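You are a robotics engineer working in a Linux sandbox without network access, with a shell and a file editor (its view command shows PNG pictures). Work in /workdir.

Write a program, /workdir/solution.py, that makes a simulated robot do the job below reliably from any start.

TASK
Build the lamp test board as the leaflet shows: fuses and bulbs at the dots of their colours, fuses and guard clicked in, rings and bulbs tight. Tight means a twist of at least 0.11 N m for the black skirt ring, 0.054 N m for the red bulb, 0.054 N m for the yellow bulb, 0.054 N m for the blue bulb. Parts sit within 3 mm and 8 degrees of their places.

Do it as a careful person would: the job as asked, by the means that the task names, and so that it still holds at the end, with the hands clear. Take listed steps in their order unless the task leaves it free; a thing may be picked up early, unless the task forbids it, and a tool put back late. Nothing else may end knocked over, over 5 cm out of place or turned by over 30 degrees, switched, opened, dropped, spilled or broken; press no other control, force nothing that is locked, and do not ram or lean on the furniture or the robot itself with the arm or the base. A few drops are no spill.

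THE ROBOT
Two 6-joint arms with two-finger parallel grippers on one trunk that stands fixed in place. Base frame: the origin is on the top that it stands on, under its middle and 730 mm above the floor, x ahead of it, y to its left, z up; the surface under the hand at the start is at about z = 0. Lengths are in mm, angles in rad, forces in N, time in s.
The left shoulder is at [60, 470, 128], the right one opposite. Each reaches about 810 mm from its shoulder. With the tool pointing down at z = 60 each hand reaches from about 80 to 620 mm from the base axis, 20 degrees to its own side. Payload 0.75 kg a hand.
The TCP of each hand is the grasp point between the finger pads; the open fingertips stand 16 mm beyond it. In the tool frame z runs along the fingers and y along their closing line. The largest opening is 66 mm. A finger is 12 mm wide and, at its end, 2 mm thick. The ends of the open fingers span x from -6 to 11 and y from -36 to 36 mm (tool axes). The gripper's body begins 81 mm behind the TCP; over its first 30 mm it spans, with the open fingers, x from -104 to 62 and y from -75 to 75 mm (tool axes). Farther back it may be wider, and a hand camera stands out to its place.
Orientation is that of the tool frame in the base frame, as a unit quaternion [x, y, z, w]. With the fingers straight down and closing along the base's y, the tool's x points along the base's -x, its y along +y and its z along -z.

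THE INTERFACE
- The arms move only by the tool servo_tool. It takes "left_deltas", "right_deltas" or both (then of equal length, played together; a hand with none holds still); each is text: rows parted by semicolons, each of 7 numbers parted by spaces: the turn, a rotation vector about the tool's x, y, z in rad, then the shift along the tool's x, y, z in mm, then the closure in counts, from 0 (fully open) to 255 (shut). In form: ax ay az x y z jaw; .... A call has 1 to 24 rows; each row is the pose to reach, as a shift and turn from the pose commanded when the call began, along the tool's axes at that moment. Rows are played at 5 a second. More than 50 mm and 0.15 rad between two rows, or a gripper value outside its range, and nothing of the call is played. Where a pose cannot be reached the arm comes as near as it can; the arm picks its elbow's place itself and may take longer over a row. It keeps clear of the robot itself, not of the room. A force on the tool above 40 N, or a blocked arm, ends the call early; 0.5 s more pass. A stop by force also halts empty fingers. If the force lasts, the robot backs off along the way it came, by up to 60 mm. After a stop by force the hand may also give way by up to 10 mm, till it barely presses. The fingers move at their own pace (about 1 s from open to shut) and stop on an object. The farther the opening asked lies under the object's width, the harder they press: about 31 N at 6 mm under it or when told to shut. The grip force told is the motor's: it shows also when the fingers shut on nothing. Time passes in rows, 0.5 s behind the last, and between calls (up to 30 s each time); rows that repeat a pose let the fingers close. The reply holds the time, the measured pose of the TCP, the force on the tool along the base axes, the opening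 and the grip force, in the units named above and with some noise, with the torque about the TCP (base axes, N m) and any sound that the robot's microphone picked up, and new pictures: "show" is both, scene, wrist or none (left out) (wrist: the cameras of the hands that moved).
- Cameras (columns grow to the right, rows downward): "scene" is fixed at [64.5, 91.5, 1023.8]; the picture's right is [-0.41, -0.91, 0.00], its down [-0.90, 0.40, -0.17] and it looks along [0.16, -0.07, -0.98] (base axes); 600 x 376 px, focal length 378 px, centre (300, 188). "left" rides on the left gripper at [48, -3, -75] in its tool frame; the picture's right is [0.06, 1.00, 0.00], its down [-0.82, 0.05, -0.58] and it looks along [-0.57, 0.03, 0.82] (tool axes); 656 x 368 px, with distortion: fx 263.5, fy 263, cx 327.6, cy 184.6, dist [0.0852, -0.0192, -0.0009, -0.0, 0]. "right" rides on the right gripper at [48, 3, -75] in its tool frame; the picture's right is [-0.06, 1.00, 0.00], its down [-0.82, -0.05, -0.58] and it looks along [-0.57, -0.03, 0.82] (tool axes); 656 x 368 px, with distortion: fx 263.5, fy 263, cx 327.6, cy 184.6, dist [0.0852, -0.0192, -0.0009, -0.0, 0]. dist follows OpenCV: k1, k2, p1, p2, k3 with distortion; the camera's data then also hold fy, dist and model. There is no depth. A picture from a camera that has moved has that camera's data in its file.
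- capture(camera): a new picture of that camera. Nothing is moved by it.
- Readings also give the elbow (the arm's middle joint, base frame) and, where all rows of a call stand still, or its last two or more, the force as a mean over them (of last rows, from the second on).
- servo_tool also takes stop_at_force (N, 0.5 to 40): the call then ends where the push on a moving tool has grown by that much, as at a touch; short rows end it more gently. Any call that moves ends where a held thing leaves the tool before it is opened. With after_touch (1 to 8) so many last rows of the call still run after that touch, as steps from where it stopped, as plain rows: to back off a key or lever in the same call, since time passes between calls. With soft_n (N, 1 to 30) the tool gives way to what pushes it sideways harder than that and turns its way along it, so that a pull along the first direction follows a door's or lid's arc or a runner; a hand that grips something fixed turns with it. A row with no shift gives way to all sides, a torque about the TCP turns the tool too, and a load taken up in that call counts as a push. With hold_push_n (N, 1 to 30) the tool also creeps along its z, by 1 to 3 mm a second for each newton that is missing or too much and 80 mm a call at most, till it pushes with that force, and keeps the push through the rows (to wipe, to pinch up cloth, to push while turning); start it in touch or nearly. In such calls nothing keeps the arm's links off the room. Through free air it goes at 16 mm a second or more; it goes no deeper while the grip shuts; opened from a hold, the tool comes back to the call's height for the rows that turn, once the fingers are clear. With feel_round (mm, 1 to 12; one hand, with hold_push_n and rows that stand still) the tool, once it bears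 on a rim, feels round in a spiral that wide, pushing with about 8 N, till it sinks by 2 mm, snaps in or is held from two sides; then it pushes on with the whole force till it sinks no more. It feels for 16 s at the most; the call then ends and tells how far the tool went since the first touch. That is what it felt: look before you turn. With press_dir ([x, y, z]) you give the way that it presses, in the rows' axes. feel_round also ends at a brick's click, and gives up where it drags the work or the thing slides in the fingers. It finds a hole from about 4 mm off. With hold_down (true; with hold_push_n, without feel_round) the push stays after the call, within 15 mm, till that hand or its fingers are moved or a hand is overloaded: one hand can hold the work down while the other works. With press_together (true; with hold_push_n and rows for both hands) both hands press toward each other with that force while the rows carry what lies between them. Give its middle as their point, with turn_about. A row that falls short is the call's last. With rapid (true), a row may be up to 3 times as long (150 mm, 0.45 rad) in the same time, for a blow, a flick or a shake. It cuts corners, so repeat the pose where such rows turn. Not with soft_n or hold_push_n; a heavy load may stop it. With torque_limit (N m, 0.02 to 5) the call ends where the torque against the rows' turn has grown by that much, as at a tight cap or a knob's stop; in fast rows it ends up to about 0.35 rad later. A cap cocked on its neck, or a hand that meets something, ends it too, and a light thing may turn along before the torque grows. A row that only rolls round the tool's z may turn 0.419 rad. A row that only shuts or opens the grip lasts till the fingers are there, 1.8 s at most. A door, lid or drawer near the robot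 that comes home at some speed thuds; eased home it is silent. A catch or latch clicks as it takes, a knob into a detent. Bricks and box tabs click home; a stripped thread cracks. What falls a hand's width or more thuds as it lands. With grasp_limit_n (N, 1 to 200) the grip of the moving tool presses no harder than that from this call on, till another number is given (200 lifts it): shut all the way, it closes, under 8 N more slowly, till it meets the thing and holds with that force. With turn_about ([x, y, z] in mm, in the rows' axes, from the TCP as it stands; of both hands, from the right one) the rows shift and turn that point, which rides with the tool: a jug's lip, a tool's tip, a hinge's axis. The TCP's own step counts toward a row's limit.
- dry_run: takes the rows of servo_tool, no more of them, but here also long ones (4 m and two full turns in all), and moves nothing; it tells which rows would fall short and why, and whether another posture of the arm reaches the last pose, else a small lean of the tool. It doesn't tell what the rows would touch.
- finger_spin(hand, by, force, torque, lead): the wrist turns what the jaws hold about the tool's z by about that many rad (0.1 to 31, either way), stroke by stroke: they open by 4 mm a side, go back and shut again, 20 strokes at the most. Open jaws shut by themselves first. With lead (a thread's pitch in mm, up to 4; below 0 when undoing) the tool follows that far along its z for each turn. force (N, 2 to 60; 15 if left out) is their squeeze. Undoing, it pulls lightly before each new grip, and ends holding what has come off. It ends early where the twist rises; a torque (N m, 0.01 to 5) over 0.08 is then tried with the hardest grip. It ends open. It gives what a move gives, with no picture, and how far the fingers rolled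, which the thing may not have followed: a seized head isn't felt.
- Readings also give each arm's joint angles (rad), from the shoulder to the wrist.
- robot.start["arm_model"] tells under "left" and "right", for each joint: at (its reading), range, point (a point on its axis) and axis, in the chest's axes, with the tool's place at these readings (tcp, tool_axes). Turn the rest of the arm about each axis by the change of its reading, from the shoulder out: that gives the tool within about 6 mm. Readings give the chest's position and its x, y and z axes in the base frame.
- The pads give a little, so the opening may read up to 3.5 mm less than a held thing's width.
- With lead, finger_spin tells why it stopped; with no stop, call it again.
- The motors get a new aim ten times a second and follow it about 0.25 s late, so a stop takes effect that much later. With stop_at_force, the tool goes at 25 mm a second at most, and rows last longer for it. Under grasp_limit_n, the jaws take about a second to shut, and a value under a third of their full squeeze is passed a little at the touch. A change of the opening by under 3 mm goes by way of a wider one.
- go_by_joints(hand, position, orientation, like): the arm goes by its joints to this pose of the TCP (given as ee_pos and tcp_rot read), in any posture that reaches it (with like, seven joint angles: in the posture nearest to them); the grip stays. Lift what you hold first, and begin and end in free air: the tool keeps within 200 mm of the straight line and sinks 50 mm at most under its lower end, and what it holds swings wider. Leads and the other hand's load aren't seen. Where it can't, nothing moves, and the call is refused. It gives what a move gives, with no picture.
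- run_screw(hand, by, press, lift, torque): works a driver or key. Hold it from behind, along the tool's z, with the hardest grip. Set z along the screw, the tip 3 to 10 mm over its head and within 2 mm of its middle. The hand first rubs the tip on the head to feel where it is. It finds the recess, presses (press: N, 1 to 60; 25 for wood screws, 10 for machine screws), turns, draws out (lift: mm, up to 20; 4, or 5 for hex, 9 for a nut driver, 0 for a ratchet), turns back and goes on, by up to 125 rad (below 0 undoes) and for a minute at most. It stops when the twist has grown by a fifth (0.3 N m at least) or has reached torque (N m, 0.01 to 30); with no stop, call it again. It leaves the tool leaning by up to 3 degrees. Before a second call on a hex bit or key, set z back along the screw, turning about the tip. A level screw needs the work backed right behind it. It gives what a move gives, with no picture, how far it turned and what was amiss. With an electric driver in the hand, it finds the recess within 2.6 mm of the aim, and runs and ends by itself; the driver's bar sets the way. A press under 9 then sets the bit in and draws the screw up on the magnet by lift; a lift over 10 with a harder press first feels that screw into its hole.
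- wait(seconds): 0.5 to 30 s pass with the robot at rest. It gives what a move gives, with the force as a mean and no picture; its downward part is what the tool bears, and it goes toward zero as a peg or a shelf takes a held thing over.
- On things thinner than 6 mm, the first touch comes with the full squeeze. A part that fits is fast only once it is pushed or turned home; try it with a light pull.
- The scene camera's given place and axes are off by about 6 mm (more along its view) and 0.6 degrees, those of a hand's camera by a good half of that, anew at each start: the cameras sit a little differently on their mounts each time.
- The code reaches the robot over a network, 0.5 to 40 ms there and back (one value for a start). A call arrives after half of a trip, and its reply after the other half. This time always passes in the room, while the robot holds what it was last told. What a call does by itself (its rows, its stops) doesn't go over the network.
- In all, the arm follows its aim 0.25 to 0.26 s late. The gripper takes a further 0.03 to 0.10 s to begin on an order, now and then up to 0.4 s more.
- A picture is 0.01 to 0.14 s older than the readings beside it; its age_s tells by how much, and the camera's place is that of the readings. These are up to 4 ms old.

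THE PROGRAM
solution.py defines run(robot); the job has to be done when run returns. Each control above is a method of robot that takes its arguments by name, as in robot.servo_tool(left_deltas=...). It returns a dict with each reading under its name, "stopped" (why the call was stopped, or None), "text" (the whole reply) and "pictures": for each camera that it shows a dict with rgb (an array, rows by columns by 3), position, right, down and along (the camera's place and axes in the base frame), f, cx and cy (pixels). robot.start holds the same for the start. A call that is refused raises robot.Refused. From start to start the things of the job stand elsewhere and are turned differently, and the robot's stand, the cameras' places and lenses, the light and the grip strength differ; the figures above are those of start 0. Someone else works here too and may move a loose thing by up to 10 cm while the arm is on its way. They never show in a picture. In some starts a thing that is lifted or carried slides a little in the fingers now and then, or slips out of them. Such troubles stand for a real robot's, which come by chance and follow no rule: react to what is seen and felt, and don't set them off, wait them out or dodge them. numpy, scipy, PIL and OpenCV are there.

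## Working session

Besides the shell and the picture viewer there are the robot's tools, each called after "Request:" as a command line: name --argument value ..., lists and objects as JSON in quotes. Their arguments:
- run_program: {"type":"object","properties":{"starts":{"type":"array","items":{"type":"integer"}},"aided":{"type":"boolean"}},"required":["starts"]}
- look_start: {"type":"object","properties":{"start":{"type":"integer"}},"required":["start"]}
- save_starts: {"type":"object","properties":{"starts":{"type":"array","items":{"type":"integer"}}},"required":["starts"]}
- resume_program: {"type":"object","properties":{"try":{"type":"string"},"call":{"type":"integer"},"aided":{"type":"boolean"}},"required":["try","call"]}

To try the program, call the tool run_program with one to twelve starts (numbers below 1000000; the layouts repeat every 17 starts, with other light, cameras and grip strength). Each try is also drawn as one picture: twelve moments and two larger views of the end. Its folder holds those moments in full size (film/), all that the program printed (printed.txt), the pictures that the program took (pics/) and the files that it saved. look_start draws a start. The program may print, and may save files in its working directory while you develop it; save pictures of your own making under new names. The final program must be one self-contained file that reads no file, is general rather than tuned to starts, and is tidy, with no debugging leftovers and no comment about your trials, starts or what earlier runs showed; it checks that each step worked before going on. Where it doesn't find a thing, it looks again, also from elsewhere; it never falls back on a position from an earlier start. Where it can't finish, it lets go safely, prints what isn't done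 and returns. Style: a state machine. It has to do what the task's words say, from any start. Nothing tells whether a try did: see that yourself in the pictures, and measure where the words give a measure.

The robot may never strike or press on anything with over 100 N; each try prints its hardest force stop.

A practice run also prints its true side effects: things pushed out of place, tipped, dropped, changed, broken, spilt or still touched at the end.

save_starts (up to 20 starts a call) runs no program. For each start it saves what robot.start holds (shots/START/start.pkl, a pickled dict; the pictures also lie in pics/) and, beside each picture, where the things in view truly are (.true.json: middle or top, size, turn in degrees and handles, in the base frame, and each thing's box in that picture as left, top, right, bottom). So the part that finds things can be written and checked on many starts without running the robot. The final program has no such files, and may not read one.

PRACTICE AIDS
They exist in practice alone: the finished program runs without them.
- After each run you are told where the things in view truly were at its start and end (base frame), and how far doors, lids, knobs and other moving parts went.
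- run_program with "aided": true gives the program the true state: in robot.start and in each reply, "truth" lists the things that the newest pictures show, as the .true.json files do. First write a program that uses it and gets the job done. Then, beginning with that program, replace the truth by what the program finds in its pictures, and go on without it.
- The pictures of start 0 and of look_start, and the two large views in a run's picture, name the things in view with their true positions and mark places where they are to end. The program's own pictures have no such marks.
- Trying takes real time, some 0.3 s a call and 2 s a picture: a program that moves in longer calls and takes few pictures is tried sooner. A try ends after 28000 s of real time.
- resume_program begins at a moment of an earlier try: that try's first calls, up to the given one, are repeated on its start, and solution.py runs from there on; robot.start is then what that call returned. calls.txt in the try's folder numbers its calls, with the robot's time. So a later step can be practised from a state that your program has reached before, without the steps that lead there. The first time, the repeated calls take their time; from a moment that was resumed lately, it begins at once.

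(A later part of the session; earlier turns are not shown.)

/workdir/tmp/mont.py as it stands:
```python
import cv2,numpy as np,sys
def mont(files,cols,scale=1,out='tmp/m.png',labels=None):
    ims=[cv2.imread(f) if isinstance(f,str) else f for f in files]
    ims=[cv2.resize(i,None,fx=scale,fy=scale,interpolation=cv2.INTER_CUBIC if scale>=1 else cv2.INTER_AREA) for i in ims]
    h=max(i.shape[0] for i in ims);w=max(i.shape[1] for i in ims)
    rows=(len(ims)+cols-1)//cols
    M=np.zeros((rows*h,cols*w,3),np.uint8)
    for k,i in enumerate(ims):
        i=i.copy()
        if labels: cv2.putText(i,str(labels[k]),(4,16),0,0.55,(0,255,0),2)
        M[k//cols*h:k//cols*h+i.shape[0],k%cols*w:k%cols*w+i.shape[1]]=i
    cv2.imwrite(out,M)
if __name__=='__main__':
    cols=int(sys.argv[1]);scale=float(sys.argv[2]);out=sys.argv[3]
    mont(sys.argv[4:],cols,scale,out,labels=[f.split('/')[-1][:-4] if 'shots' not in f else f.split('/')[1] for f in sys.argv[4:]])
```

```bash
cd /workdir && cat src/h_station.py dev/common.py dev/hooks.py dev/t6.py dev/t7.py; cat tmp/lg.sh; ls runs tmp
```

```text
from g_parts import *

# ---------------------------------------------------------------- moving about and looking

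PARK = (300, 470, 260)
# For the left hand: x, y, z, yaw and pitch in degrees. The right hand mirrors them.
SURVEY = ((380, 380, 230, 0, -20), (380, 150, 230, 0, -20), (230, 130, 230, 0, -20), (100, 200, 230, -70, -15),
          (200, 330, 230, -20, -20))
SAFE_HEIGHT = 125.0  # of the tool, above every part of the kit


class Part:
    """One part of the kit. Its pose is None while its place is not known."""

    def __init__(self, kind):
        self.kind, self.pose, self.seat = kind, None, None

    @property
    def middle(self):
        return apply(self.pose, self.kind.middle)


class Station:
    """The two arms and what is known of the table."""

    def __init__(self, robot, parts):
        self.robot, self.parts = robot, parts
        self.arms = [Arm(robot, name) for name in ("left", "right")]
        self.room = Room()
        self.board = None
        self.views, self.sightings, self.finger_fits = [], [], {}

    def bodies(self, without=None):
        """The corners of the base and of each part whose place is known."""
        if self.board is None:
            return []
        return [apply(self.board, box(*BOARD_HALF, 0, BOARD_TOP))] + self.part_bodies(without)

    def part_bodies(self, without=None):
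        return [apply(part.pose, part.kind.corners) for part in self.parts if part.pose is not None and part is not without]

    def move_board(self, board):
        for part in self.parts:
            if part.seat is not None:
                part.pose = board @ inverse(self.board) @ part.pose
        self.board = board

    def clearance(self, arm, q, solids, points=None):
        points = apply(arm.chain.tool(q + arm.offsets), hand_points(arm.width) if points is None else points)
        return min(solids.clearance(points), self.room.clearance(points), arm_clearance(arm, q))

    def park(self, arm):
        goal = pointing_down(np.multiply(PARK, [1, arm.side, 1]), 0.0)
        if length(goal[:3, 3] - arm.tool[:3, 3]) > 60:
            q = arm.solve(goal)
            q[5] = np.clip(arm.q[5], -1.6, 1.6)
            self.travel(arm, arm.chain.tool(q + arm.offsets), alone=False)

    def travel(self, arm, goal, load=None, without=None, alone=True):
        """Takes the tool to a pose by the lowest way that is clear. The load's corners are in the tool's axes."""
        for other in self.arms:
            if alone and other is not arm:
                self.park(other)
        arm.fix_aim()
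        solids, here = Solids(self.bodies(without)), arm.tool
        points = hand_points(max(arm.width, arm.jaw))
        points = points if load is None else np.vstack([points, load])
        ends = [arm.q, arm.solve(goal)]
        enough = min([20.0] + [self.clearance(arm, q, solids, points) - 2 for q in ends])
        middle = (here[:3, 3] + goal[:3, 3]) / 2
        best = (-np.inf, ends)
        for rise, detour in itertools.product((None, 0, 20, 45, 80, 140), (0, 0.5, 1)):
            stops = list(ends)
            if rise is not None:
                height = max(here[2, 3], goal[2, 3]) + rise
                stops[1:1] = [arm.solve(shift(0, 0, height - T[2, 3]) @ T) for T in (here, goal)]
            if detour:
                half = len(stops) // 2
                q = arm.between(stops[half - 1], stops[half], 0.5)
                aside = ([260, 200 * arm.side, 0] - middle) * [detour, detour, 0]
                stops.insert(half, np.r_[arm.chain.solve(shift(*aside) @ arm.chain.tool(q))[:5], q[5]])
            stops = stops[:1] + [b for a, b in zip(stops, stops[1:]) if length(b - a) > 0.004]
            way = [q for a, b in zip(stops, stops[1:]) for q in arm.straight(a, b)] or ends[1:]
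            least = min(self.clearance(arm, q, solids, points) for q in way)
            if least > best[0] + 2:
                best = (least, way)
            if least >= enough:
                break
        #D if best[0] < 8: log('tight way', best[0], enough, goal[:3, 3])
        arm.follow(best[1])

    def look(self, arm):
        reply = arm.play([arm.aim], show="wrist")
        view = View(reply["pictures"][arm.name], arm.q)
        if arm.width > OPEN - 1 and self.board is None:
            fit = fit_fingers(view, arm.told_mount, OPEN)
            if arm.name not in self.finger_fits or fit.support > self.finger_fits[arm.name].support:
                self.finger_fits[arm.name] = fit
                arm.mount = arm.told_mount @ step_pose(fit.values)
        view.camera = arm.camera_at(view.q)
        hide_fingers(view, arm.mount, arm.width)
        #D event('view', arm=arm.name, q=arm.q, truth=SPY.truth, width=arm.width, camera=view.camera, mount=arm.mount, tool=arm.tool, board=self.board)
        return view

    def viewpoint(self, arm, target, distance, roll, pitch=0.0, lowest=SAFE_HEIGHT):
        """A tool pose from which the camera sees the target beside the fingers, leaning outward if it must."""
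        outward = heading(target - arm.chain.shoulder)
        solids = Solids(self.bodies())
        for lean in np.radians([0, 8, -8, 16, -16, 24, 32, -24, 40]):
            T = pose(turn(-level(outward + np.pi / 2) * lean)) @ pointing_down(0 * Z, outward + roll, pitch)
            T[:3, 3] = target - T[:3, :3] @ (arm.mount[:3, 3] + distance * unit([-0.25, 0, 1]))
            T[2, 3] = max(T[2, 3], lowest + 70 * abs(np.sin(lean)))
            q = arm.solve(T, 0.04)
            if q is not None and self.clearance(arm, q, solids, hand_points(OPEN)) > 15:
                return T
        return None

    def survey_from(self, arm, goal):
        self.travel(arm, goal)
        view = self.look(arm)
        self.views.append((arm, view))
        fit = find_board(view)
        if fit is not None:
            self.sightings.append(Sighting(arm, view, fit))

    def survey(self, spots):
        for arm in self.arms:
            for x, y, z, yaw, pitch in spots:
                self.survey_from(arm, pointing_down((x, y * arm.side, z), np.radians(yaw * arm.side), np.radians(pitch)))

    def calibrate(self):
        self.board = calibrate(self.arms, self.sightings, [self.finger_fits[arm.name] for arm in self.arms])
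        for arm, view in self.views:
            view.camera = arm.camera_at(view.q)

    def chart(self):
        self.room.chart([view for _, view in self.views], lambda view: view.hidden_with(self.bodies()))

    def hidden_from_search(self, view):
        """What a search for loose parts passes over: the parts that are known, and the base's dots and clips."""
        marks = [box(*BLOCK_HALF, BOARD_TOP, 33) + FUSE_Y * Y] + [lamp_dot(i) + lathe((6, 0)) for i in range(3)]
        return view.hidden_with(self.part_bodies() + [apply(self.board, mark) for mark in marks])

    def take_stock(self, kind, views, doubted=()):
        """Gives the missing parts of a kind the places on which the pictures agree best."""
        missing = [part for part in self.parts if part.kind is kind and part.pose is None]
        if not missing:
            return
        masks = [self.hidden_from_search(view) for view in views]
        fits = sorted((fit for view, mask in zip(views, masks) for fit in kind.seek(view, mask)), key=lambda fit: -fit.score)
        places, ranked = list(doubted), []
        for fit in fits:
            middle = apply(fit.pose, kind.middle)
            if len(ranked) == 10 or any(length((middle - other)[:2]) < 18 for other in places):
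                continue
            places.append(middle)
            checks = [kind.fit(view, fit.pose, hidden=mask) for view, mask in zip(views, masks)
                      if unit(view.camera[:3, 3] - middle)[2] > 0.55 and view.shows(view.project(middle), mask)]
            scores = [check.score for check in checks if check.share > 0.6]
            ranked.append(((sum(scores) + fit.score + 0.5) / (len(scores) + 2), fit.pose))
        ranked.sort(key=lambda entry: -entry[0])
        #D log('stock', kind.name, *[f'{e:.2f}{truth_error(kind, T)}' for e, T in ranked[:len(missing) + 2]])
        for part, (evidence, T) in zip(missing, ranked):
            if evidence > 0.6:
                part.pose = T

    def see_board(self, view, near, held=()):
        """The base's pose as a picture shows it round the point near, or None if it is not where it was."""
        hidden = view.hidden_with(self.part_bodies() + list(held))
        for spread, reaches in (([1.5, 1.5, 0.6, 0.003, 0.003, 0.01], (8, 4, 2.5)), ([6, 6, 0.6, 0.003, 0.003, 0.08], (24, 10, 4, 2.5))):
            fit = fit_board(view, self.board, spread, reaches, hidden, near)
            #D log('  board', fit.support, fit.count, fit.values[:3], fit.values[3:] * 1000, np.sqrt(np.diag(fit.covariance))[:3])
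            if fit.support > 0.75 and fit.count >= 30:
                seen = view.camera @ fit.local
                self.move_board(shift(*seen[:2, 3], 0) @ spin(heading(seen[:3, 0])))
                return seen
        return None

    def study_board(self):
        """Looks at the base from many sides with each hand, which tells how the arms truly stand."""
        self.calibrate()
        for arm in self.arms[::-1]:
            middle = apply(self.board, (0, -15, BOARD_TOP))
            nearer = self.board[:3, 0] * np.sign(self.board[:3, 0] @ (arm.chain.shoulder - middle))
            for roll, along, distance, pitch in ((0.0, -30, 190, 0.2), (1.0, 70, 230, -0.25), (2.4, 0, 190, 0.0),
                                                 (1.6, -40, 180, 0.15), (0.0, 50, 260, -0.3), (-1.2, 80, 180, 0.1),
                                                 (-2.3, 20, 240, -0.2), (-1.6, -20, 180, -0.1)):
                goal = self.viewpoint(arm, middle + along * nearer, distance, roll * arm.side, pitch)
                if goal is not None:
                    self.survey_from(arm, goal)
        self.calibrate()
def truth_of(kind,T):
    best=None
    for e in EVENTS[::-1]:
        for t in e.get('truth') or []:
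            if t['name'].split()[-1]==kind.name.split()[-1] and t['name'].split()[0]==kind.name.split()[0]:
                c=apply(T,(kind.corners.max(0)+kind.corners.min(0))/2); d=c-t['centre']
                if length(d)<25: return t,d
    return None,None
def truth_error(kind,T):
    t,d=truth_of(kind,T)
    if t is None: return f'(none at {T[:3,3].round()})'
    return f"({d[0]:.0f},{d[1]:.0f},{d[2]:.0f};{wrap(np.degrees(heading(T[:3,0]))-t['yaw'],180) if kind.period else 0:.0f})"
def truth_on_board():
    T=SPY.truth or []; b=[t for t in T if 'base' in t['name']]
    if b: truth_on_board.b=b[0]
    if not hasattr(truth_on_board,'b'): return ''
    b=truth_on_board.b; B=inverse(shift(*b['centre'][:2],0)@spin(np.radians(b['yaw']))); s=f"base {b['centre'][:2]} {b['yaw']}"
    for t in T:
        p=apply(B,t['centre'])
        if t is not b and abs(p[0])<160 and abs(p[1])<75: s+=f" | {t['name'].split()[-1]} {p[0]:.0f},{p[1]:.0f} z{t['foot_top_z'][0]:.0f}-{t['foot_top_z'][1]:.0f} y{t['yaw']-b['yaw']:.0f} t{t['tilt']}"
    return s
def lp(T): return np.r_[T[:3,3],np.degrees(turn_vector(T[:3,:3]))].round(1)
def truth_on_board(seat=None):
    T=SPY.truth or []; b=[t for t in T if 'base' in t['name']]
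    if b: truth_on_board.b=b[0]
    if not hasattr(truth_on_board,'b'): return ''
    b=truth_on_board.b; B=inverse(shift(*b['centre'][:2],0)@spin(np.radians(b['yaw']))); s=f"  base {b['centre'][0]:.0f},{b['centre'][1]:.0f} {b['yaw']:.0f}"
    for t in T:
        p=apply(B,t['centre'])
        if t is not b and abs(p[0])<160 and abs(p[1])<75 and (seat is None or length(p[:2]-seat.pose[:2,3])<24): s+=f" | {t['name'].split()[-1]} {p[0]:.0f},{p[1]:.0f} z{t['foot_top_z'][0]:.0f}-{t['foot_top_z'][1]:.0f} y{t['yaw']-b['yaw']:.0f} t{t['tilt']}"
    return s
def state(a,tag,goal,*more): log(' ',tag,a.tool[:3,3]-goal[:3,3],'w',a.width,a.grip,'F',a.force,'tw',a.twist,'lead',((a.aim-a.q-a.chain.sag(a.q))*1000).round(),*more)
def on_state(job,state):
    n=state.__name__; log('--',n)
    if n in ('choose','screw','press','recover','search','tamp','inspect'):
        S=job.station; keep=S.views,S.finger_fits,S.robot; S.views,S.finger_fits,S.robot=[],{},None; places=S.room.places; S.room.places=None
        for a in S.arms: a.robot=None
        import zlib; open(f'state_{SPY.n}_{n}.pkz','wb').write(zlib.compress(dumps(job)))
        S.views,S.finger_fits,S.robot=keep; S.room.places=places
        for a in S.arms: a.robot=S.robot
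import io
def dumps(o):
    class P(pickle.Pickler):
        def persistent_id(s,x): return x.__name__ if isinstance(x,type) and globals().get(x.__name__) is x and x.__module__==Job.__module__ else None
    f=io.BytesIO(); P(f).dump(o); return f.getvalue()
def loads(b):
    class U(pickle.Unpickler):
        def persistent_load(s,n): return globals()[n]
    return U(io.BytesIO(b)).load()
def resumed(robot):
    import zlib,base64; job=loads(zlib.decompress(base64.b64decode(SAVED))); S=job.station; S.robot=robot; S.room.places=Room().places; SPY.n=SAVED_N
    for a in S.arms: a.robot=robot
    event('start',start=None,truth=robot.truth); return job
def main(robot):
    if 'SAVED' in globals(): job=resumed(robot); return job.run(getattr(job,SAVED_STATE))
    event('start',start={k:v for k,v in robot.start.items() if k!='pictures'},truth=robot.truth)
    job=Job(robot); prepare(job); job.run()
def prepare(job): pass
def run(robot): guarded(main,robot)
import pickle, time, traceback
EVENTS = []
_logf = open('log.txt', 'w')
np.set_printoptions(precision=2, suppress=True, linewidth=200)
class Spy:
    def __init__(s, robot):
        s._r = robot; s.start = robot.start; s.Refused = robot.Refused; s.n = 0; s.pics = 0; s.clock = 0; s.truth = robot.start.get('truth')
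        global SPY; SPY = s
    def __getattr__(s, name):
        def call(**kw):
            s.n += 1
            try: r = getattr(s._r, name)(**kw)
            except s.Refused as e:
                log('REFUSED', name, str(e)[:300]); raise
            s.pics += len(r.get('pictures', {})); s.clock = r.get('clock', s.clock); s.last = r
            if r.get('truth'): s.truth = r['truth']
            extra = [l for l in r['text'].split('\n') if not l.startswith(('clock', 'left_', 'right_', 'chest', 'left joints', 'right joints', 'taken'))]
            if any(extra) and name != 'dry_run': log('  >', name, ' | '.join(extra)[:500])
            return r
        return call
def log(*a):
    _logf.write(f'[{SPY.n} p{SPY.pics} {SPY.clock:.0f}s] ' + ' '.join(f'{x:.2f}' if isinstance(x, (float, np.floating)) else str(x) for x in a) + '\n'); _logf.flush()
def event(kind, **d): EVENTS.append(dict(kind=kind, n=SPY.n, pic=SPY.pics, **d))
def guarded(f, robot):
    t0 = time.time(); c0 = time.process_time(); spy = Spy(robot)
    try: f(spy)
    except Exception: log(traceback.format_exc()); print(traceback.format_exc()[-500:])
    log('real', time.time() - t0, 'cpu', time.process_time() - c0)
    pickle.dump(EVENTS, open('events.pkl', 'wb'))
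def prepare(job):
    for step in job.steps[2:]:
        step[0].done=step[2].done=True
def screw(self):
    S=self.station; a=S.arms[0]; kind=self.kind; s=a.chain.sense; ring=isinstance(kind,Ring)
    q=a.solve(pointing_down(apply(self.goal,kind.handle)+kind.depth*Z,0)); q[5]=-2.5*s; tool=a.chain.tool(q+a.offsets)
    a.jaw=OPEN; S.travel(a,raised(tool,45)); view=S.look(a); board=S.see_board(view,self.seat.pose[:3,3]); tool[:3,3]=apply(board@self.seat.pose,kind.handle)+kind.depth*Z
    def stroke(sq,lim,by,pace):
        if abs(a.tool[2,3]-tool[2,3])>3: a.line_up(tool,0,1)
        else: a.trim(tool,1)
        a.rest(); a.set_jaw(kind.width+4); a.set_jaw(0,sq); log('closed',sq,lim,a.width,a.grip)
        a.play([a.resting_aim(SLIDING+.006)+np.eye(6)[2]*.004]); stop=False
        try: a.roll((by-2.5)*s,pace,**({'torque_limit':lim} if lim else {}))
        except Trouble: stop=True
        state(a,'rolled',tool,f'{a.q[5]*s+2.5:.3f}',f'{a.twist*1000:.0f}')
        SPY.capture(camera=a.name); log(truth_on_board(self.seat))
        if stop: a.aim=a.q
        a.rest(); a.set_jaw(OPEN); state(a,'opened',tool); a.fix_aim(); 
        if stop: state(a,'fixed',tool)
        a.trim(pose(a.tool[:3,:3],tool[:3,3]),2); a.roll(-2.5*s,0.4); return stop
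    for k in range(6):
        if stroke(12 if ring else 8,.13 if ring else .07,5,.25): break
        tool=raised(tool,-1.6)
    if ring:
        for sq,lim in ((12,.13),(12,None),(12,.2),(18,.2),(18,None)): stroke(sq,lim,.4,.05)
        self.seat.done=True; return self.choose
    for sq,lim in ((8,.07),(8,None),(8,.12),(14,.12),(14,None),(22,None),(200,None)): stroke(sq,lim,.4,.05)
Job.screw=screw
#!/bin/bash
# lg.sh run pattern width
grep -E "$2" runs/$1/log.txt | python3 tmp/sq.py ${3:-170} -1
runs:
002_start1
003_start0
004_start0
004_start11
004_start17
004_start28
005_start1
005_start10
005_start12
005_start13
005_start16
005_start2
005_start6
005_start7
005_start8
006_start1
007_start1
008_start0
008_start13
008_start3
008_start4
008_start7
008_start8
009_start13
009_start3
009_start4
010_start1
011_start1
012_start1
013_start13
013_start3
013_start4
014_start3
015_start3

tmp:
a.png
b.png
ba.py
ba2.py
baseviews.pkl
cal.py
col.py
cu.py
det.py
dims.py
fing.py
kerr.py
kin.py
lg.sh
load.py
mk.py
mont.py
pins.py
poses.pkl
sim.py
sol.py
sq.py
v.py
w
```

View /workdir/start0/pics/000_scene.png

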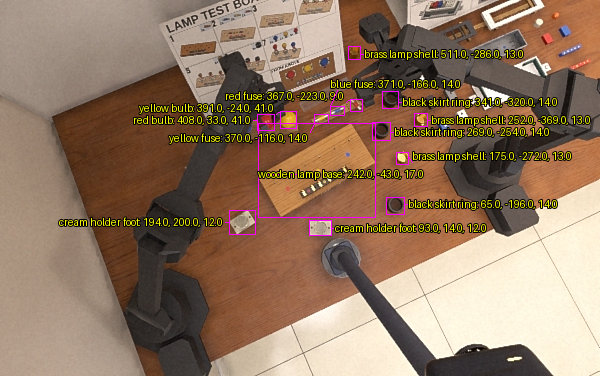

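```bash
cd /workdir && cat tmp/load.py tmp/sim.py tmp/sq.py; ls shots; ls runs/013_start3 | head -50; wc -l runs/013_start*/log.txt; tail -3 runs/013_start*/log.txt | cut -c1-300
```

```text
import sys,pickle,glob,json; sys.path[:0]=['tmp','src']
import cv2,numpy as np
from mont import mont
np.set_printoptions(precision=2,suppress=True,linewidth=200)
def pics(run): return sorted([f for f in glob.glob(run+'/pics/*.png') if not f.split('/')[-1].startswith('000_')],key=lambda f:int(f.split('/')[-1].split('_')[0]))
def picture(f):
    d=json.load(open(f[:-4]+'.json')); d['rgb']=cv2.imread(f)[:,:,::-1].copy(); return d
def events(run): return pickle.load(open(run+'/events.pkl','rb'))
import mk
from sol import *
import sol
class Fake:
    def __init__(s,run,E=None):
        E=E or events(run); s.start=dict(E[0]['start']); s.start['pictures']={n:picture(f'{run}/pics/000_{n}.png') for n in('left','right','scene')}
def draw(v,fits,sc=2,im=None,col=(0,255,0)):
    if im is None: im=cv2.resize(v.rgb[:,:,::-1],None,fx=sc,fy=sc,interpolation=cv2.INTER_CUBIC)
    for f in fits:
        P=apply(f.local,f.match.edges.points) if hasattr(f,'local') else f
        for u in (v.image_of(P)+0.5)*sc-0.5: cv2.circle(im,tuple(np.round(u).astype(int)),1 if sc>2 else 0,col,-1)
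    return im
def outline(v,im,sc=2,mask=None):
    cs,_=cv2.findContours(cv2.resize(v.hidden if mask is None else mask,None,fx=sc,fy=sc,interpolation=0),cv2.RETR_LIST,1); cv2.drawContours(im,cs,-1,(255,255,0),1); return im
def views(run,test=lambda e:True):
    P=pics(run);E=events(run); cal=[e for e in E if e['kind']=='calibrated']; rb=Fake(run,E); arms={n:Arm(rb,n) for n in('left','right')}
    for a,o,m in zip(arms.values(),cal[0]['offsets'],cal[0]['mounts']): a.offsets,a.mount=o,m
    for e in E:
        if e['kind']=='view' and test(e):
            v=View(picture(P[e['pic']-1]),e['q']); a=arms[e['arm']]; v.camera=a.camera_at(v.q); hide_fingers(v,a.mount,e['width']); v.e=e; v.arm=a; v.run=run; v.board=cal[0]['board']; yield v
def crop(v,p,r,size=300,im=None,sc=1,flip=True):
    c=v.project(np.array(p,float)); h=r*263/length(p-v.camera[:3,3]); k=size/(2*h)
    M=np.array([[k/sc,0,size/2-k*(c[0]+.5-.5/sc)],[0,k/sc,size/2-k*(c[1]+.5-.5/sc)]]); o=cv2.warpAffine(v.rgb[:,:,::-1] if im is None else im,M,(size,size),flags=cv2.INTER_CUBIC)
    return o[::-1,::-1].copy() if flip else o
def kinds(): return [Fuse(c) for c in COLOURS]+[Guard(),Foot(),Shell(),Ring()]+[Bulb(c) for c in COLOURS]
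def same(k,t): return t['name'].split()[-1]==k.name.split()[-1] and t['name'].split()[0]==k.name.split()[0]
def tmid(t):
    c=np.array(t['centre'])
    if t['name'].endswith('bulb'): c=c+14*Z if t['tilt']<30 else c+14*level(np.radians(t['yaw']+90))
    return c
def alltruth(E,upto=10**9):
    T=[]
    for e in E:
        if e['n']>upto: break
        for t in e.get('truth') or []:
            if not any(u['name']==t['name'] and length(np.subtract(u['centre'],t['centre']))<10 for u in T): T.append(t)
    return T
# a kinematic stand-in robot to catch code errors offline
import sys,pickle; sys.path[:0]=['.','tmp']
import numpy as np,os
os.makedirs('tmp/w',exist_ok=True)
from load import picture,pics,events,Fake
run='/workdir/runs/008_start4'; P=pics(run); EV=[e for e in events(run) if e['kind']=='view']; F=Fake(run); os.chdir('tmp/w'); sys.path.insert(0,'/workdir')
import solution as s
class R:
    Refused=KeyError
    def __init__(r):
        r.start=F.start; r.k=0; r.ch={n:s.Chain(r.start['arm_model'][n],r.start['chest position']) for n in('left','right')}
        r.q={n:np.array(r.start[n+'_joint angles'])[s.JOINTS] for n in r.ch}
    def reply(r,show=None):
        if show and r.k<26: e=EV[r.k]; r.q[e['arm']]=e['q']+r.ch[e['arm']].sag(e['q'])
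        d=dict(r.start,stopped=None,text='',pictures={})
        for n,q in r.q.items():
            q=q-r.ch[n].sag(q);T=r.ch[n].tool(q); d[n+'_joint angles']=np.insert(q,2,0); d[n+'_ee_pos']=T[:3,3]; d[n+'_tcp_rot']=s.Rotation.from_matrix(T[:3,:3]).as_quat()
        if show: p=picture(P[r.k%len(P)]); r.k+=1; p['rgb']=p['rgb']*(r.k<=26); d['pictures']={'left':p,'right':p}
        return d
    def go_by_joints(r,**k): return r.reply()
    def dry_run(r,**k): return dict(text="")
    def servo_tool(r,show=None,**k):
        for n in r.q:
            if n+'_deltas' in k:
                v=np.array(k[n+'_deltas'].split(';')[-1].split(),float); r.q[n]=r.ch[n].solve(r.ch[n].tool(r.q[n])@s.step_pose(np.r_[v[3:6],v[:3]]))
        return r.reply(show)
s.run(R()); print(open('log.txt').read()[-int(sys.argv[1]):])
import sys,re
for l in sys.stdin:
    l=re.sub(r'(-?\d+\.\d)\d',r'\1',l) if '-1' in sys.argv else l
    l=re.sub(r'^\[(\d+) p(\d+) \d+s\]',r'\1',l); l=re.sub(r'\s+',' ',l); l=l.replace('[ ','[').replace(' ]',']').replace('. ',' ').replace('.]',']'); print(l[:int(sys.argv[1])])
0
1
10
11
12
13
14
15
16
2
3
4
5
6
7
8
9
calls.txt
events.pkl
film
film.png
log.txt
pics
printed.txt
solution.py
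state_108_press.pkz
state_115_choose.pkz
state_133_press.pkz
state_141_choose.pkz
state_162_press.pkz
state_169_choose.pkz
state_192_choose.pkz
state_215_choose.pkz
state_240_screw.pkz
state_57_choose.pkz
state_81_press.pkz
state_87_choose.pkz
  166 runs/013_start13/log.txt
  180 runs/013_start3/log.txt
  256 runs/013_start4/log.txt
  602 totaltail: option used in invalid context -- 3
```

```bash
cd /workdir && tmp/lg.sh 013_start3 '^\[[0-9]+ p[0-9]+ [0-9]+s\] +(PLAN|seen|grasp|closed|held|lined|sunk|press|RESULT|TROUBLE|real|>)' 190 | head -90; grep -E -- '-- (choose|take_stock)' runs/013_start3/log.txt | head -20
```

```text
57 PLAN yellow fuse 0.0 left True [405.9 36.3 14.8 -0.6 -0.7 -82.5] [248.2 92.3 31 -0 -0 -93.2] [2 0 12 0 180 0] 
60 seen 0.7 1.0 [-1.1 1.5 -1.2 0 0.2 0.9] (-3,2,-0;0) 
63 grasp [2.0 -1.0 1.1] w 27.0 0.0 F [-4.6 6.3 -0.3] tw -0.0 lead [0 0 2 2 -6 -1] 
64 closed [2.5 -1.9 1.1] w 8.7 33.2 F [0.1 0.5 -0.4] tw -0.0 lead [0 -0 2 1 -1 -1] 
67 held 0.9 0.9 67 [1.1 1.9 0.1] [-0 0.5 0.0] handle [4.5 -0 13.2] 
75 lined [0.5 -1.8 10.3] w 8.7 33.4 F [1.5 -3.2 -0.5] tw -0.1 lead [4 -0 -0 1 1 -8] [-0.1 0.9 0] 
81 sunk [0.1 -0.7 1.3] w 8.7 32.9 F [-2.2 4.9 12.9] tw -0.0 lead [3 25 -0 2 -14 -6] 
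82 > servo_tool heard: snap 
82 held 0.9 0.9 67 [0.6 0.0 -1.3] [-0 0.9 -0.1] handle [5.2 0.0 11.9] 
83 press 12 [-0.0 -0.4 1.2] w 8.7 32.8 F [0.4 -0.7 13] tw -0.0 lead [-0 24 14 -0 -1 -0] 
87 RESULT yellow fuse 0.8 [0.2 -0.1 1.3 0 0.9 0] base 292,89 -93 | fuse 0,-42 z26-37 y0 t2 
87 PLAN blue fuse 0.0 right True [416.7 -14.4 11.1 -7.5 -3.7 97.1] [245.5 42.8 31 0 0 86.9] [2 0 12 0 180 0] 
91 seen 0.9 1.0 [1.4 0.5 4.4 -0 -2.7 0.5] (-3,0,1;-0) 
93 grasp [-0.5 -0.8 -0.7] w 27.0 0.1 F [-4.3 -5.4 -1.8] tw 0.0 lead [0 0 -4 -1 -2 -1] 
94 closed [-0.5 -1.0 -0.5] w 8.6 32.6 F [-4.2 -6.6 0.2] tw 0.0 lead [0 1 -4 -0 -3 -1] 
97 held 0.9 0.9 67 [0.2 0.7 0.1] [-0 0.0 0.1] handle [1.3 -0.0 11.4] 
98 lined [0.0 1.3 11.8] w 8.6 32.9 F [-0.5 2.5 3.1] tw 0.1 lead [-5 9 16 3 -9 -6] [0.2 -0.4 0] 
101 sunk [0.0 1.3 4.6] w 8.6 33.3 F [-5.3 -13.4 7.1] tw 0.0 lead [-3 23 3 -2 -6 -2] 
104 held 0.9 0.9 67 [0.0 0.0 -0.1] [-0 0.1 0.0] handle [1.4 -0.0 11.3] 
105 lined [0.2 0.4 10.3] w 8.6 33.1 F [3.2 7.6 0.6] tw -0.1 lead [5 4 4 -2 1 4] [-0.0 0.2 0] 
108 sunk [0.1 -0.3 4.4] w 8.6 32.8 F [-4 -11.8 5.8] tw -0.0 lead [4 24 0 1 6 5] 
109 held 0.9 0.9 67 [0.0 0.0 -0.1] [-0 0.2 0.0] handle [1.5 -0.0 11.2] 
110 > servo_tool heard: snap 
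110 press 12 [0.0 -0.7 1.8] w 8.6 33.4 F [0.7 4.4 9.8] tw 0.0 lead [0 30 8 -0 7 -1] 
111 press 18 [0.1 -0.8 0.2] w 8.7 32.6 F [-3.2 -5.6 15.2] tw 0.0 lead [0 41 23 1 1 -0] 
115 RESULT blue fuse 1.0 [0.8 -0.1 0.7 -0 0.1 0] base 292,89 -93 | fuse 50,-41 z26-36 y0 t5 
115 PLAN red fuse 1.3 right True [424.1 -63.1 10.9 -0.6 0.6 96.6] [250.8 141.6 31 0 0 86.9] [2 0 12 -0 -162.8 -0] 
118 seen 0.9 1.0 [-0.6 1.9 4.5 -0 -0.4 1.2] (-2,-1,1;-0) 
124 grasp [0.8 0.2 -1.8] w 27.0 0.0 F [7 6.7 -0.4] tw 0.0 lead [1 -2 0 -1 3 1] 
125 closed [0.6 0.0 -1.8] w 8.7 33.0 F [2.8 2.5 -0.5] tw 0.0 lead [0 -2 0 0 2 3] 
128 held 0.7 0.9 58 [0.3 -0.8 -0.4] [-0 0.5 -0.1] handle [1.9 0.0 9.7] 
129 lined [-0.3 0.1 8.1] w 8.7 32.7 F [6.9 23.4 -0.6] tw 0.0 lead [-5 -17 7 5 -6 -3] [0.4 0.2 0] 
133 sunk [0.1 0.8 5.3] w 8.7 32.9 F [0.2 2.6 7.1] tw 0.0 lead [-3 24 1 -2 8 1] 
134 held 0.6 0.9 60 [-0.1 -0 0.1] [0 -0.2 0.1] handle [1.8 0.0 9.9] 
135 press 12 [-0.2 0.5 4.4] w 8.7 32.7 F [-1.4 -2.9 9.6] tw 0.0 lead [-4 32 25 -8 12 -0] 
136 > servo_tool heard: snap 
136 press 18 [-0.2 -1.4 1.1] w 8.7 33.5 F [5.4 20.5 16.2] tw 0.1 lead [-3 50 20 -11 28 -1] 
137 press 24 [-0.4 -1.4 1.2] w 8.7 32.2 F [-1.2 -0.5 19] tw 0.2 lead [-3 66 34 -17 40 -3] 
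141 RESULT red fuse 0.9 [0.9 -0.1 1.5 -0 1.6 0.3] base 292,89 -93 | fuse -50,-42 z26-37 y0 t3 
141 PLAN guard 0.5 right True [484.6 -41.3 -0.5 -0.2 -0.3 89.6] [247.8 91.1 18.5 0 0 87] [4.1 0 21.8 -0 -171.4 -0] 
144 seen 1.0 0.7 [-0.5 0.2 0.6 -0 -0.1 0] (-2,1,-0;-0) 
148 grasp [-1.6 -1.1 -5.4] w 42.9 0.0 F [10.6 11.2 -0.2] tw 0.0 lead [-0 0 -10 2 8 1] 
149 closed [-2.0 -1.5 -5.3] w 24.9 32.9 F [9.1 8.3 0.4] tw 0.0 lead [-0 0 -10 2 5 1] 
152 held 0.9 0.9 117 [-1.0 1.6 0.1] [0.2 -0.2 0.1] handle [-1.0 -0.0 3.0] 
155 lined [0.2 0.1 16.0] w 24.9 32.8 F [1.5 5.5 0.1] tw 0.0 lead [-4 -0 -0 1 -1 -8] [-0.2 0.0 0] 
162 sunk [0.1 -0.2 1.1] w 24.9 33.0 F [1.4 5.8 5.5] tw 0.0 lead [-3 25 -0 -1 12 -7] 
163 held 0.6 1.0 117 [-0.3 0 0.0] [-0.0 0.1 -0.0] handle [-1.4 -0.0 3.0] 
164 > servo_tool heard: snap 
164 press 12 [0.1 0.5 -0.3] w 24.9 32.9 F [4 13.9 12.8] tw 0.0 lead [-2 33 15 -4 13 -0] 
165 press 18 [0.1 0.5 -0.3] w 24.9 32.8 F [2.9 12.5 17.6] tw 0.0 lead [-1 48 24 -13 15 -2] 
169 RESULT guard 0.7 [-0.1 -0.1 -0.5 -0.1 -0.2 -0.2] base 292,88 -93 | fuse 0,-42 z26-37 y0 t1 
169 PLAN cream foot at the yellow dot 0.0 left True [227.9 357.2 0.8 -0.2 -0 -57.5] [313.7 87.3 19 -0 -0 -92.9] [2 0 27 46.6 -173.9 -0] 
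174 seen 0.9 1.0 [-0.9 0 -0.6 -0 0 -0.1] (-4,-0,0;0) 
177 grasp [-0.3 0.5 -1.3] w 53.0 0.1 F [-0.5 -0.3 -1] tw -0.0 lead [-0 0 0 -0 -0 -0] 
178 closed [0.1 1.1 -1.3] w 33.8 32.7 F [-1 1 0.1] tw 0.0 lead [-1 0 0 5 0 -0] 
181 held 0.8 0.8 106 [0.4 0.2 -0.4] [0.0 0.3 -0.0] handle [1.7 -0.1 8.2] 
182 lined [0.3 -1.0 12.3] w 33.8 33.3 F [1.7 -0.9 2.7] tw -0.0 lead [6 8 11 1 -5 -2] [0.1 0.3 0] 
188 sunk [-0.3 -0.2 -0.2] w 33.8 32.7 F [-3.3 8.2 10.7] tw -0.0 lead [5 25 0 1 -6 -2] 
192 RESULT cream foot at the yellow dot 0.9 [1 -0.1 -0.7 -0.4 -0.1 -0.1] base 292,88 -93 | foot 1,24 z19-43 y180 t0 
192 PLAN brass shell at the yellow dot 0.0 left True [161.2 -72.6 -0.1 -0 0 180] [313.3 88.1 27 -0 -0 -92.9] [2 0 33 90 -155.9 -0] 
195 seen 0.8 1.0 [-0.3 -0.5 -0.2 -0.1 -0.1 1.7] (-1,1,-1;-0) 
198 grasp [-1.3 0.9 1.0] w 45.8 0.1 F [-1.4 10.6 -1.2] tw -0.0 lead [-1 -0 4 0 -7 -1] 
199 closed [-0.7 -0.4 1.1] w 27.7 33.5 F [0.5 1.5 -0.4] tw -0.0 lead [0 -0 4 -0 0 -1] 
202 held 0.7 0.7 122 [0.7 -1.6 1.0] [0.4 1.7 0.2] handle [2.3 0.0 14.1] 
203 lined [-0.0 -0.0 21.9] w 27.7 33.1 F [7.1 -9.9 -0.5] tw 0.1 lead [5 -19 15 -5 -9 8] [0.4 -0.4 0] 
211 sunk [0.6 -1.2 -1.0] w 27.7 33.8 F [-4.7 9 10.8] tw 0.0 lead [5 23 4 -4 -9 4] 
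215 RESULT brass shell at the yellow dot 0.6 [0.7 -0.6 -1.9 -3.3 -0.9 1.8] base 292,88 -93 | foot -0,24 z19-43 y180 t0 | shell 1,24 z27-52 y1 t0 
215 PLAN black ring at the yellow dot 1.3 right True [262.9 -132 0.1 0 0 60] [313.5 87.9 33 0 0 72.1] [6.1 0 27.2 -0 -162.8 -0] 
219 seen 0.8 1.0 [-2.1 0.2 -0.6 -0 0.4 0.3] (-3,-2,-1;0) 
223 grasp [0.8 -0.7 -1.0] w 59.9 0.2 F [0.9 -0.8 -0.8] tw -0.0 lead [-1 0 -0 4 -5 -2] 
224 closed [-0.1 -0.3 -1.0] w 41.4 32.9 F [0 1.7 -0.3] tw 0.0 lead [-0 1 -1 -7 -5 3] 
227 held 0.8 0.8 118 [0.3 -1.1 -0.3] [0.1 0.0 -0.4] handle [0.3 -0.0 7.6] 
230 lined [0.2 0.3 12.8] w 41.4 32.5 F [0.5 1.7 -0.6] tw 0.0 lead [-1 0 -3 0 1 -4] [-0.1 -0.1 0] 
236 sunk [0.2 -0.4 -0.3] w 41.4 32.6 F [-1.3 -1.3 7.4] tw 0.0 lead [-2 25 1 3 2 -5] 
240 RESULT black ring at the yellow dot 0.9 [0.7 0.3 -0.3 0.1 -0.6 0] base 292,88 -93 | foot -0,25 z19-43 y180 t0 | shell -0,25 z27-52 y1 t0 | ring -0,25 z33-60 y119 t0 
240 real 510.9 cpu 55.9 
[57 p26 111s] -- take_stock
[57 p26 111s] -- choose
[87 p30 175s] -- choose
[115 p35 211s] -- choose
[141 p39 242s] -- choose
[169 p43 275s] -- choose
[192 p46 307s] -- choose
[215 p49 336s] -- choose
```

```bash
cd /workdir && tmp/lg.sh 015_start3 '^\[[0-9]+ p[0-9]+ [0-9]+s\] +(PLAN|seen|closed|rolled|opened|fixed|held|sunk|RESULT|TROUBLE|real|>|base)' 170 | head -90
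```

```text
247 closed 12 0.1 42.2 10.1 
249 rolled [0.7 -0.1 0.0] w 42.2 9.8 F [-0.9 0.1 5.1] tw -0.1 lead [1 13 5 2 -1 -11] 4.99 -97 
250 base 292,88 -93 | foot -0,24 z19-43 y178 t0 | shell 1,24 z27-52 y0 t0 | ring -0,24 z31-58 y193 t0 
252 opened [0.6 -0.3 0.0] w 65.9 0.1 F [-2.3 2.7 -0.1] tw -0.0 lead [-0 -0 0 -1 0 4] 
256 closed 12 0.1 40.9 9.5 
258 rolled [-0.3 -0.3 0.4] w 40.9 9.1 F [-3 2 4.7] tw -0.1 lead [-2 13 6 1 -4 -6] 4.94 -132 
259 base 292,88 -93 | foot 1,24 z19-43 y179 t0 | shell 1,24 z27-53 y0 t0 | ring 1,24 z30-57 y268 t0 
261 opened [-0.2 0.1 0.4] w 65.9 0.1 F [-3 4 -1.8] tw -0.0 lead [0 -0 0 2 -2 -0] 
265 closed 12 0.1 42.2 9.8 
267 > servo_tool stopped in row 13 (left hand): the torque grew by the amount asked; the commanded pose is now the measured one 
267 rolled [-0.2 -0.6 -0.1] w 41.2 10.3 F [1.2 -1.3 0.2] tw 0.2 lead [0 0 -0 0 0 0] 2.95 220 
268 base 292,88 -93 | foot 1,24 z19-43 y181 t0 | shell 1,24 z27-52 y3 t0 | ring 1,24 z29-56 y121 t0 
270 opened [0.3 -1.0 1.8] w 65.9 0.0 F [1.3 -1 -4.8] tw 0.1 lead [-0 4 1 2 0 -7] 
271 fixed [1.2 -1.0 2.0] w 65.9 0.1 F [0.2 1.4 -0.7] tw 0.0 lead [0 0 0 4 2 -1] 
275 closed 12 0.1 42.0 10.0 
277 > servo_tool stopped in row 8 (left hand): the torque grew by the amount asked; the commanded pose is now the measured one 
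277 rolled [-0.9 -3.0 1.1] w 40.9 10.5 F [2.1 -1.8 0.4] tw -0.0 lead [0 0 -0 0 0 0] 0.38 -67 
278 base 292,88 -93 | foot 1,24 z19-43 y178 t0 | shell 1,24 z27-52 y0 t0 | ring 1,24 z29-56 y117 t0 
280 opened [-0.7 -3.4 3.2] w 65.9 0.1 F [1.2 -1.4 -4.6] tw 0.0 lead [-0 4 0 1 0 -0] 
281 fixed [-0.6 -3.9 3.3] w 65.9 0.0 F [-0.5 -0.1 -0.5] tw -0.0 lead [0 0 0 -2 2 0] 
287 closed 12 None 43.1 9.8 
289 rolled [0.2 0.2 -4.3] w 42.4 10.2 F [1.4 -2.6 4.3] tw -0.3 lead [3 11 5 -3 3 -13] 0.37 -388 
290 base 292,88 -93 | foot 1,24 z19-43 y178 t0 | shell 1,24 z27-52 y0 t0 | ring 1,24 z29-56 y117 t0 
292 opened [0.1 0.0 -4.2] w 65.9 0.1 F [-1.1 3.2 -0.5] tw 0.0 lead [0 0 0 -2 0 2] 
297 closed 12 0.2 43.1 9.4 
299 rolled [0.1 -0.0 -4.1] w 42.2 10.0 F [-2.2 2.7 1.9] tw -0.3 lead [2 13 4 -3 2 -14] 0.36 -390 
300 base 292,88 -93 | foot 1,24 z19-43 y178 t0 | shell 1,24 z27-52 y0 t0 | ring 1,24 z29-56 y117 t0 
302 opened [-0.0 0.0 -3.9] w 65.9 0.0 F [-3 2.5 -1.1] tw -0.0 lead [1 0 0 -3 -1 6] 
307 closed 18 0.2 42.9 15.6 
309 > servo_tool stopped in row 9 (left hand): the torque grew by the amount asked; the commanded pose is now the measured one 
309 rolled [0.4 0.8 -3.8] w 42.0 16.0 F [0 -1.4 1.2] tw -0.0 lead [0 -0 0 0 0 0] 0.34 -59 
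310 base 292,88 -93 | foot 1,24 z19-43 y178 t0 | shell 1,24 z27-52 y0 t0 | ring 1,24 z29-56 y117 t0 
312 opened [1.0 0.1 -1.5] w 65.9 0.1 F [1.9 -2.7 -4.5] tw 0.0 lead [0 4 1 0 1 -2] 
313 fixed [0.8 -0.0 -1.3] w 65.9 0.1 F [-2 2.7 -1.4] tw -0.0 lead [0 0 0 -2 -0 -1] 
318 closed 18 None 42.9 15.6 
320 rolled [-0.2 -0.8 -2.5] w 42.0 16.5 F [-2.3 1.7 4.3] tw -0.4 lead [-2 14 3 -3 3 -15] 0.35 -449 
321 base 292,88 -93 | foot 1,24 z19-43 y178 t0 | shell 1,24 z27-52 y0 t0 | ring 1,24 z29-56 y117 t0 
323 opened [0.2 -0.6 -2.3] w 65.9 0.1 F [-1.3 2.6 -1.5] tw 0.0 lead [1 -0 1 0 -1 3] 
324 PLAN yellow bulb at the yellow dot 0.0 left True [468.6 135.6 6.1 -0 -0 -45] [313.9 87.1 35 0 0 -48] [0.5 0 58.5 0 180 0] 
328 seen 0.9 1.0 [-0.4 0.7 -0.7 0 0 0] (-3,1,0;0) 
334 closed [1.1 -0.5 1.5] w 43.1 32.6 F [-4 2.5 -0.7] tw -0.0 lead [0 -0 3 1 -3 -0] 
337 held 0.8 0.8 50 [1.2 0.2 1.5] [0 -0 0] handle [2.1 0.1 10.3] 
346 sunk [1.5 -2.0 0.6] w 43.1 31.8 F [-6.4 10.9 9.4] tw 0.0 lead [-5 23 4 -2 -10 6] 
350 RESULT yellow bulb at the yellow dot 0.9 [0.1 -0.2 1.3 0 0 -0] base 292,88 -93 | foot 1,24 z19-43 y179 t0 | shell 1,24 z27-52 y1 t0 | ring 1,24 z29-56 y118 t0 | bulb 
357 closed 8 0.0 43.3 8.1 
359 rolled [-0.0 -0.5 -3.3] w 43.3 7.9 F [-1.7 3.9 2.5] tw -0.1 lead [1 10 5 -0 1 -9] 4.91 -101 
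360 base 292,88 -93 | foot 1,24 z19-43 y179 t0 | shell 1,24 z27-52 y-6 t0 | ring 1,24 z29-56 y118 t0 | bulb 1,24 z32-105 y84 t0 
362 opened [-0.1 -0.5 -3.1] w 65.9 0.1 F [-1.8 2.5 -1.7] tw -0.0 lead [-0 0 0 1 -1 3] 
367 closed 8 0.0 43.7 8.2 
369 > servo_tool stopped in row 20 (left hand): the torque grew by the amount asked; the commanded pose is now the measured one 
369 rolled [0.0 -1.1 -4.1] w 44.1 9.2 F [1.6 -2.8 0.4] tw 0.1 lead [0 -0 0 0 0 0] 4.67 152 
370 base 292,88 -93 | foot 1,24 z19-43 y178 t0 | shell 1,24 z27-53 y-4 t1 | ring 1,24 z29-56 y117 t0 | bulb 1,25 z30-103 y185 t1 
372 opened [0.9 -1.9 -0.9] w 65.9 0.1 F [3 -3.6 -4.3] tw -0.0 lead [0 7 1 1 4 -6] 
373 fixed [1.0 -2.0 -0.8] w 65.9 0.0 F [-2.5 2.5 -0.2] tw -0.0 lead [0 -0 0 0 0 0] 
379 closed 8 0.0 43.9 8.1 
381 > servo_tool stopped in row 6 (left hand): the torque grew by the amount asked; the commanded pose is now the measured one 
381 rolled [-0.1 -1.8 -1.4] w 42.9 5.2 F [2.8 -2.5 0.8] tw 0.0 lead [0 -0 0 0 0 0] 0.26 93 
382 base 292,88 -93 | foot 1,24 z19-43 y178 t0 | shell 1,24 z27-52 y-7 t0 | ring 1,24 z29-56 y117 t0 | bulb 1,25 z30-103 y182 t0 
384 opened [0.4 -2.4 -0.2] w 65.9 0.1 F [0.6 -1 -3.9] tw 0.0 lead [-0 1 3 1 0 -7] 
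385 fixed [0.2 -2.4 0] w 65.9 0.0 F [-2.1 3.4 -1] tw -0.0 lead [0 0 0 -2 -1 0] 
390 closed 8 None 43.9 8.7 
392 rolled [-0.3 -1.1 -1.6] w 43.5 7.4 F [-0.8 -0.8 3.4] tw -0.3 lead [0 13 3 -5 3 -12] 0.38 -368 
393 base 292,88 -93 | foot 1,24 z19-43 y178 t0 | shell 1,24 z27-53 y-8 t0 | ring 1,24 z29-56 y117 t0 | bulb 1,24 z30-103 y181 t0 
395 opened [-0.2 -1.2 -1.5] w 65.5 0.0 F [-1.6 2.7 -2.1] tw -0.0 lead [0 0 0 0 1 0] 
400 closed 8 0.1 44.1 6.1 
402 > servo_tool stopped in row 8 (left hand): the torque grew by the amount asked; the commanded pose is now the measured one 
402 rolled [-0.1 -0.9 -3.4] w 42.9 8.4 F [2.1 -4.4 0.8] tw 0.0 lead [0 -0 0 0 0 0] 0.25 13 
403 base 292,88 -93 | foot 1,24 z19-43 y178 t0 | shell 1,24 z27-52 y-7 t0 | ring 1,24 z29-56 y117 t0 | bulb 1,24 z30-103 y182 t0 
405 opened [0.0 -1.4 -1.8] w 65.9 0.0 F [0.5 -1.1 -4.2] tw -0.0 lead [-0 3 1 0 0 -1] 
406 fixed [-0.2 -1.2 -1.6] w 65.9 0.1 F [-1.7 3.2 -1.1] tw -0.0 lead [-0 1 -0 -0 -1 -0] 
412 closed 14 0.1 43.9 12.1 
414 > servo_tool stopped in row 3 (left hand): the torque grew by the amount asked; the commanded pose is now the measured one 
414 rolled [-0.8 0.1 -1.6] w 43.5 11.4 F [1.2 -2.8 2.7] tw 0.1 lead [0 -0 0 0 0 0] 0.04 151 
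415 base 292,88 -93 | foot 1,24 z19-43 y178 t0 | shell 1,24 z27-52 y-6 t0 | ring 1,24 z29-56 y117 t0 | bulb 1,23 z30-103 y183 t0 
417 opened [0.0 -0.2 1.2] w 65.5 0.1 F [-0.5 1.3 -5] tw 0.0 lead [0 3 5 3 -4 -6] 
418 fixed [-0.1 -0.3 1.3] w 65.5 0.0 F [-2.1 2.9 -1.3] tw -0.0 lead [0 0 -0 -2 0 0] 
422 closed 14 None 43.9 12.0 
424 rolled [-0.6 -0.8 0.1] w 43.1 12.6 F [-3.4 2.4 3.4] tw -0.5 lead [1 14 5 -6 1 -15] 0.35 -509 
425 base 292,88 -93 | foot 1,24 z19-43 y178 t0 | shell 1,24 z27-53 y-8 t0 | ring 1,24 z29-56 y117 t0 | bulb 1,24 z30-103 y181 t0 
427 opened [-0.1 -0.7 0.3] w 65.9 0.1 F [-1 2.6 -1.1] tw 0.0 lead [1 -0 1 1 -0 1] 
431 closed 22 None 43.5 19.4 
433 rolled [-0.8 -2.1 -0.3] w 42.8 18.7 F [-2.6 2 3.3] tw -0.7 lead [-2 15 5 -3 1 -28] 0.32 -728 
434 base 292,88 -93 | foot 1,24 z19-43 y178 t0 | shell 1,24 z27-52 y-9 t0 | ring 1,24 z29-56 y117 t0 | bulb 1,24 z30-103 y180 t0 
436 opened [-0.2 -1.9 -0.1] w 65.7 0.2 F [-1.9 2.3 -1.8] tw -0.1 lead [2 -0 1 -0 -1 -2] 
441 closed 200 None 43.3 33.3 
443 rolled [-0.4 -2.6 -0.5] w 42.6 30.0 F [-1.3 -1.6 5.6] tw -0.9 lead [-1 13 8 -8 -2 -35] 0.35 -928 
444 base 292,88 -93 | foot 1,24 z19-43 y178 t0 | shell 1,24 z27-52 y-9 t0 | ring 1,24 z29-56 y117 t0 | bulb 1,25 z30-103 y180 t0 
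446 opened [0.3 -2.4 -0.2] w 65.9 0.1 F [-0.4 1.6 -2.1] tw -0.1 lead [2 0 1 0 0 -5] 
448 real 302.4 cpu 1.4 
```

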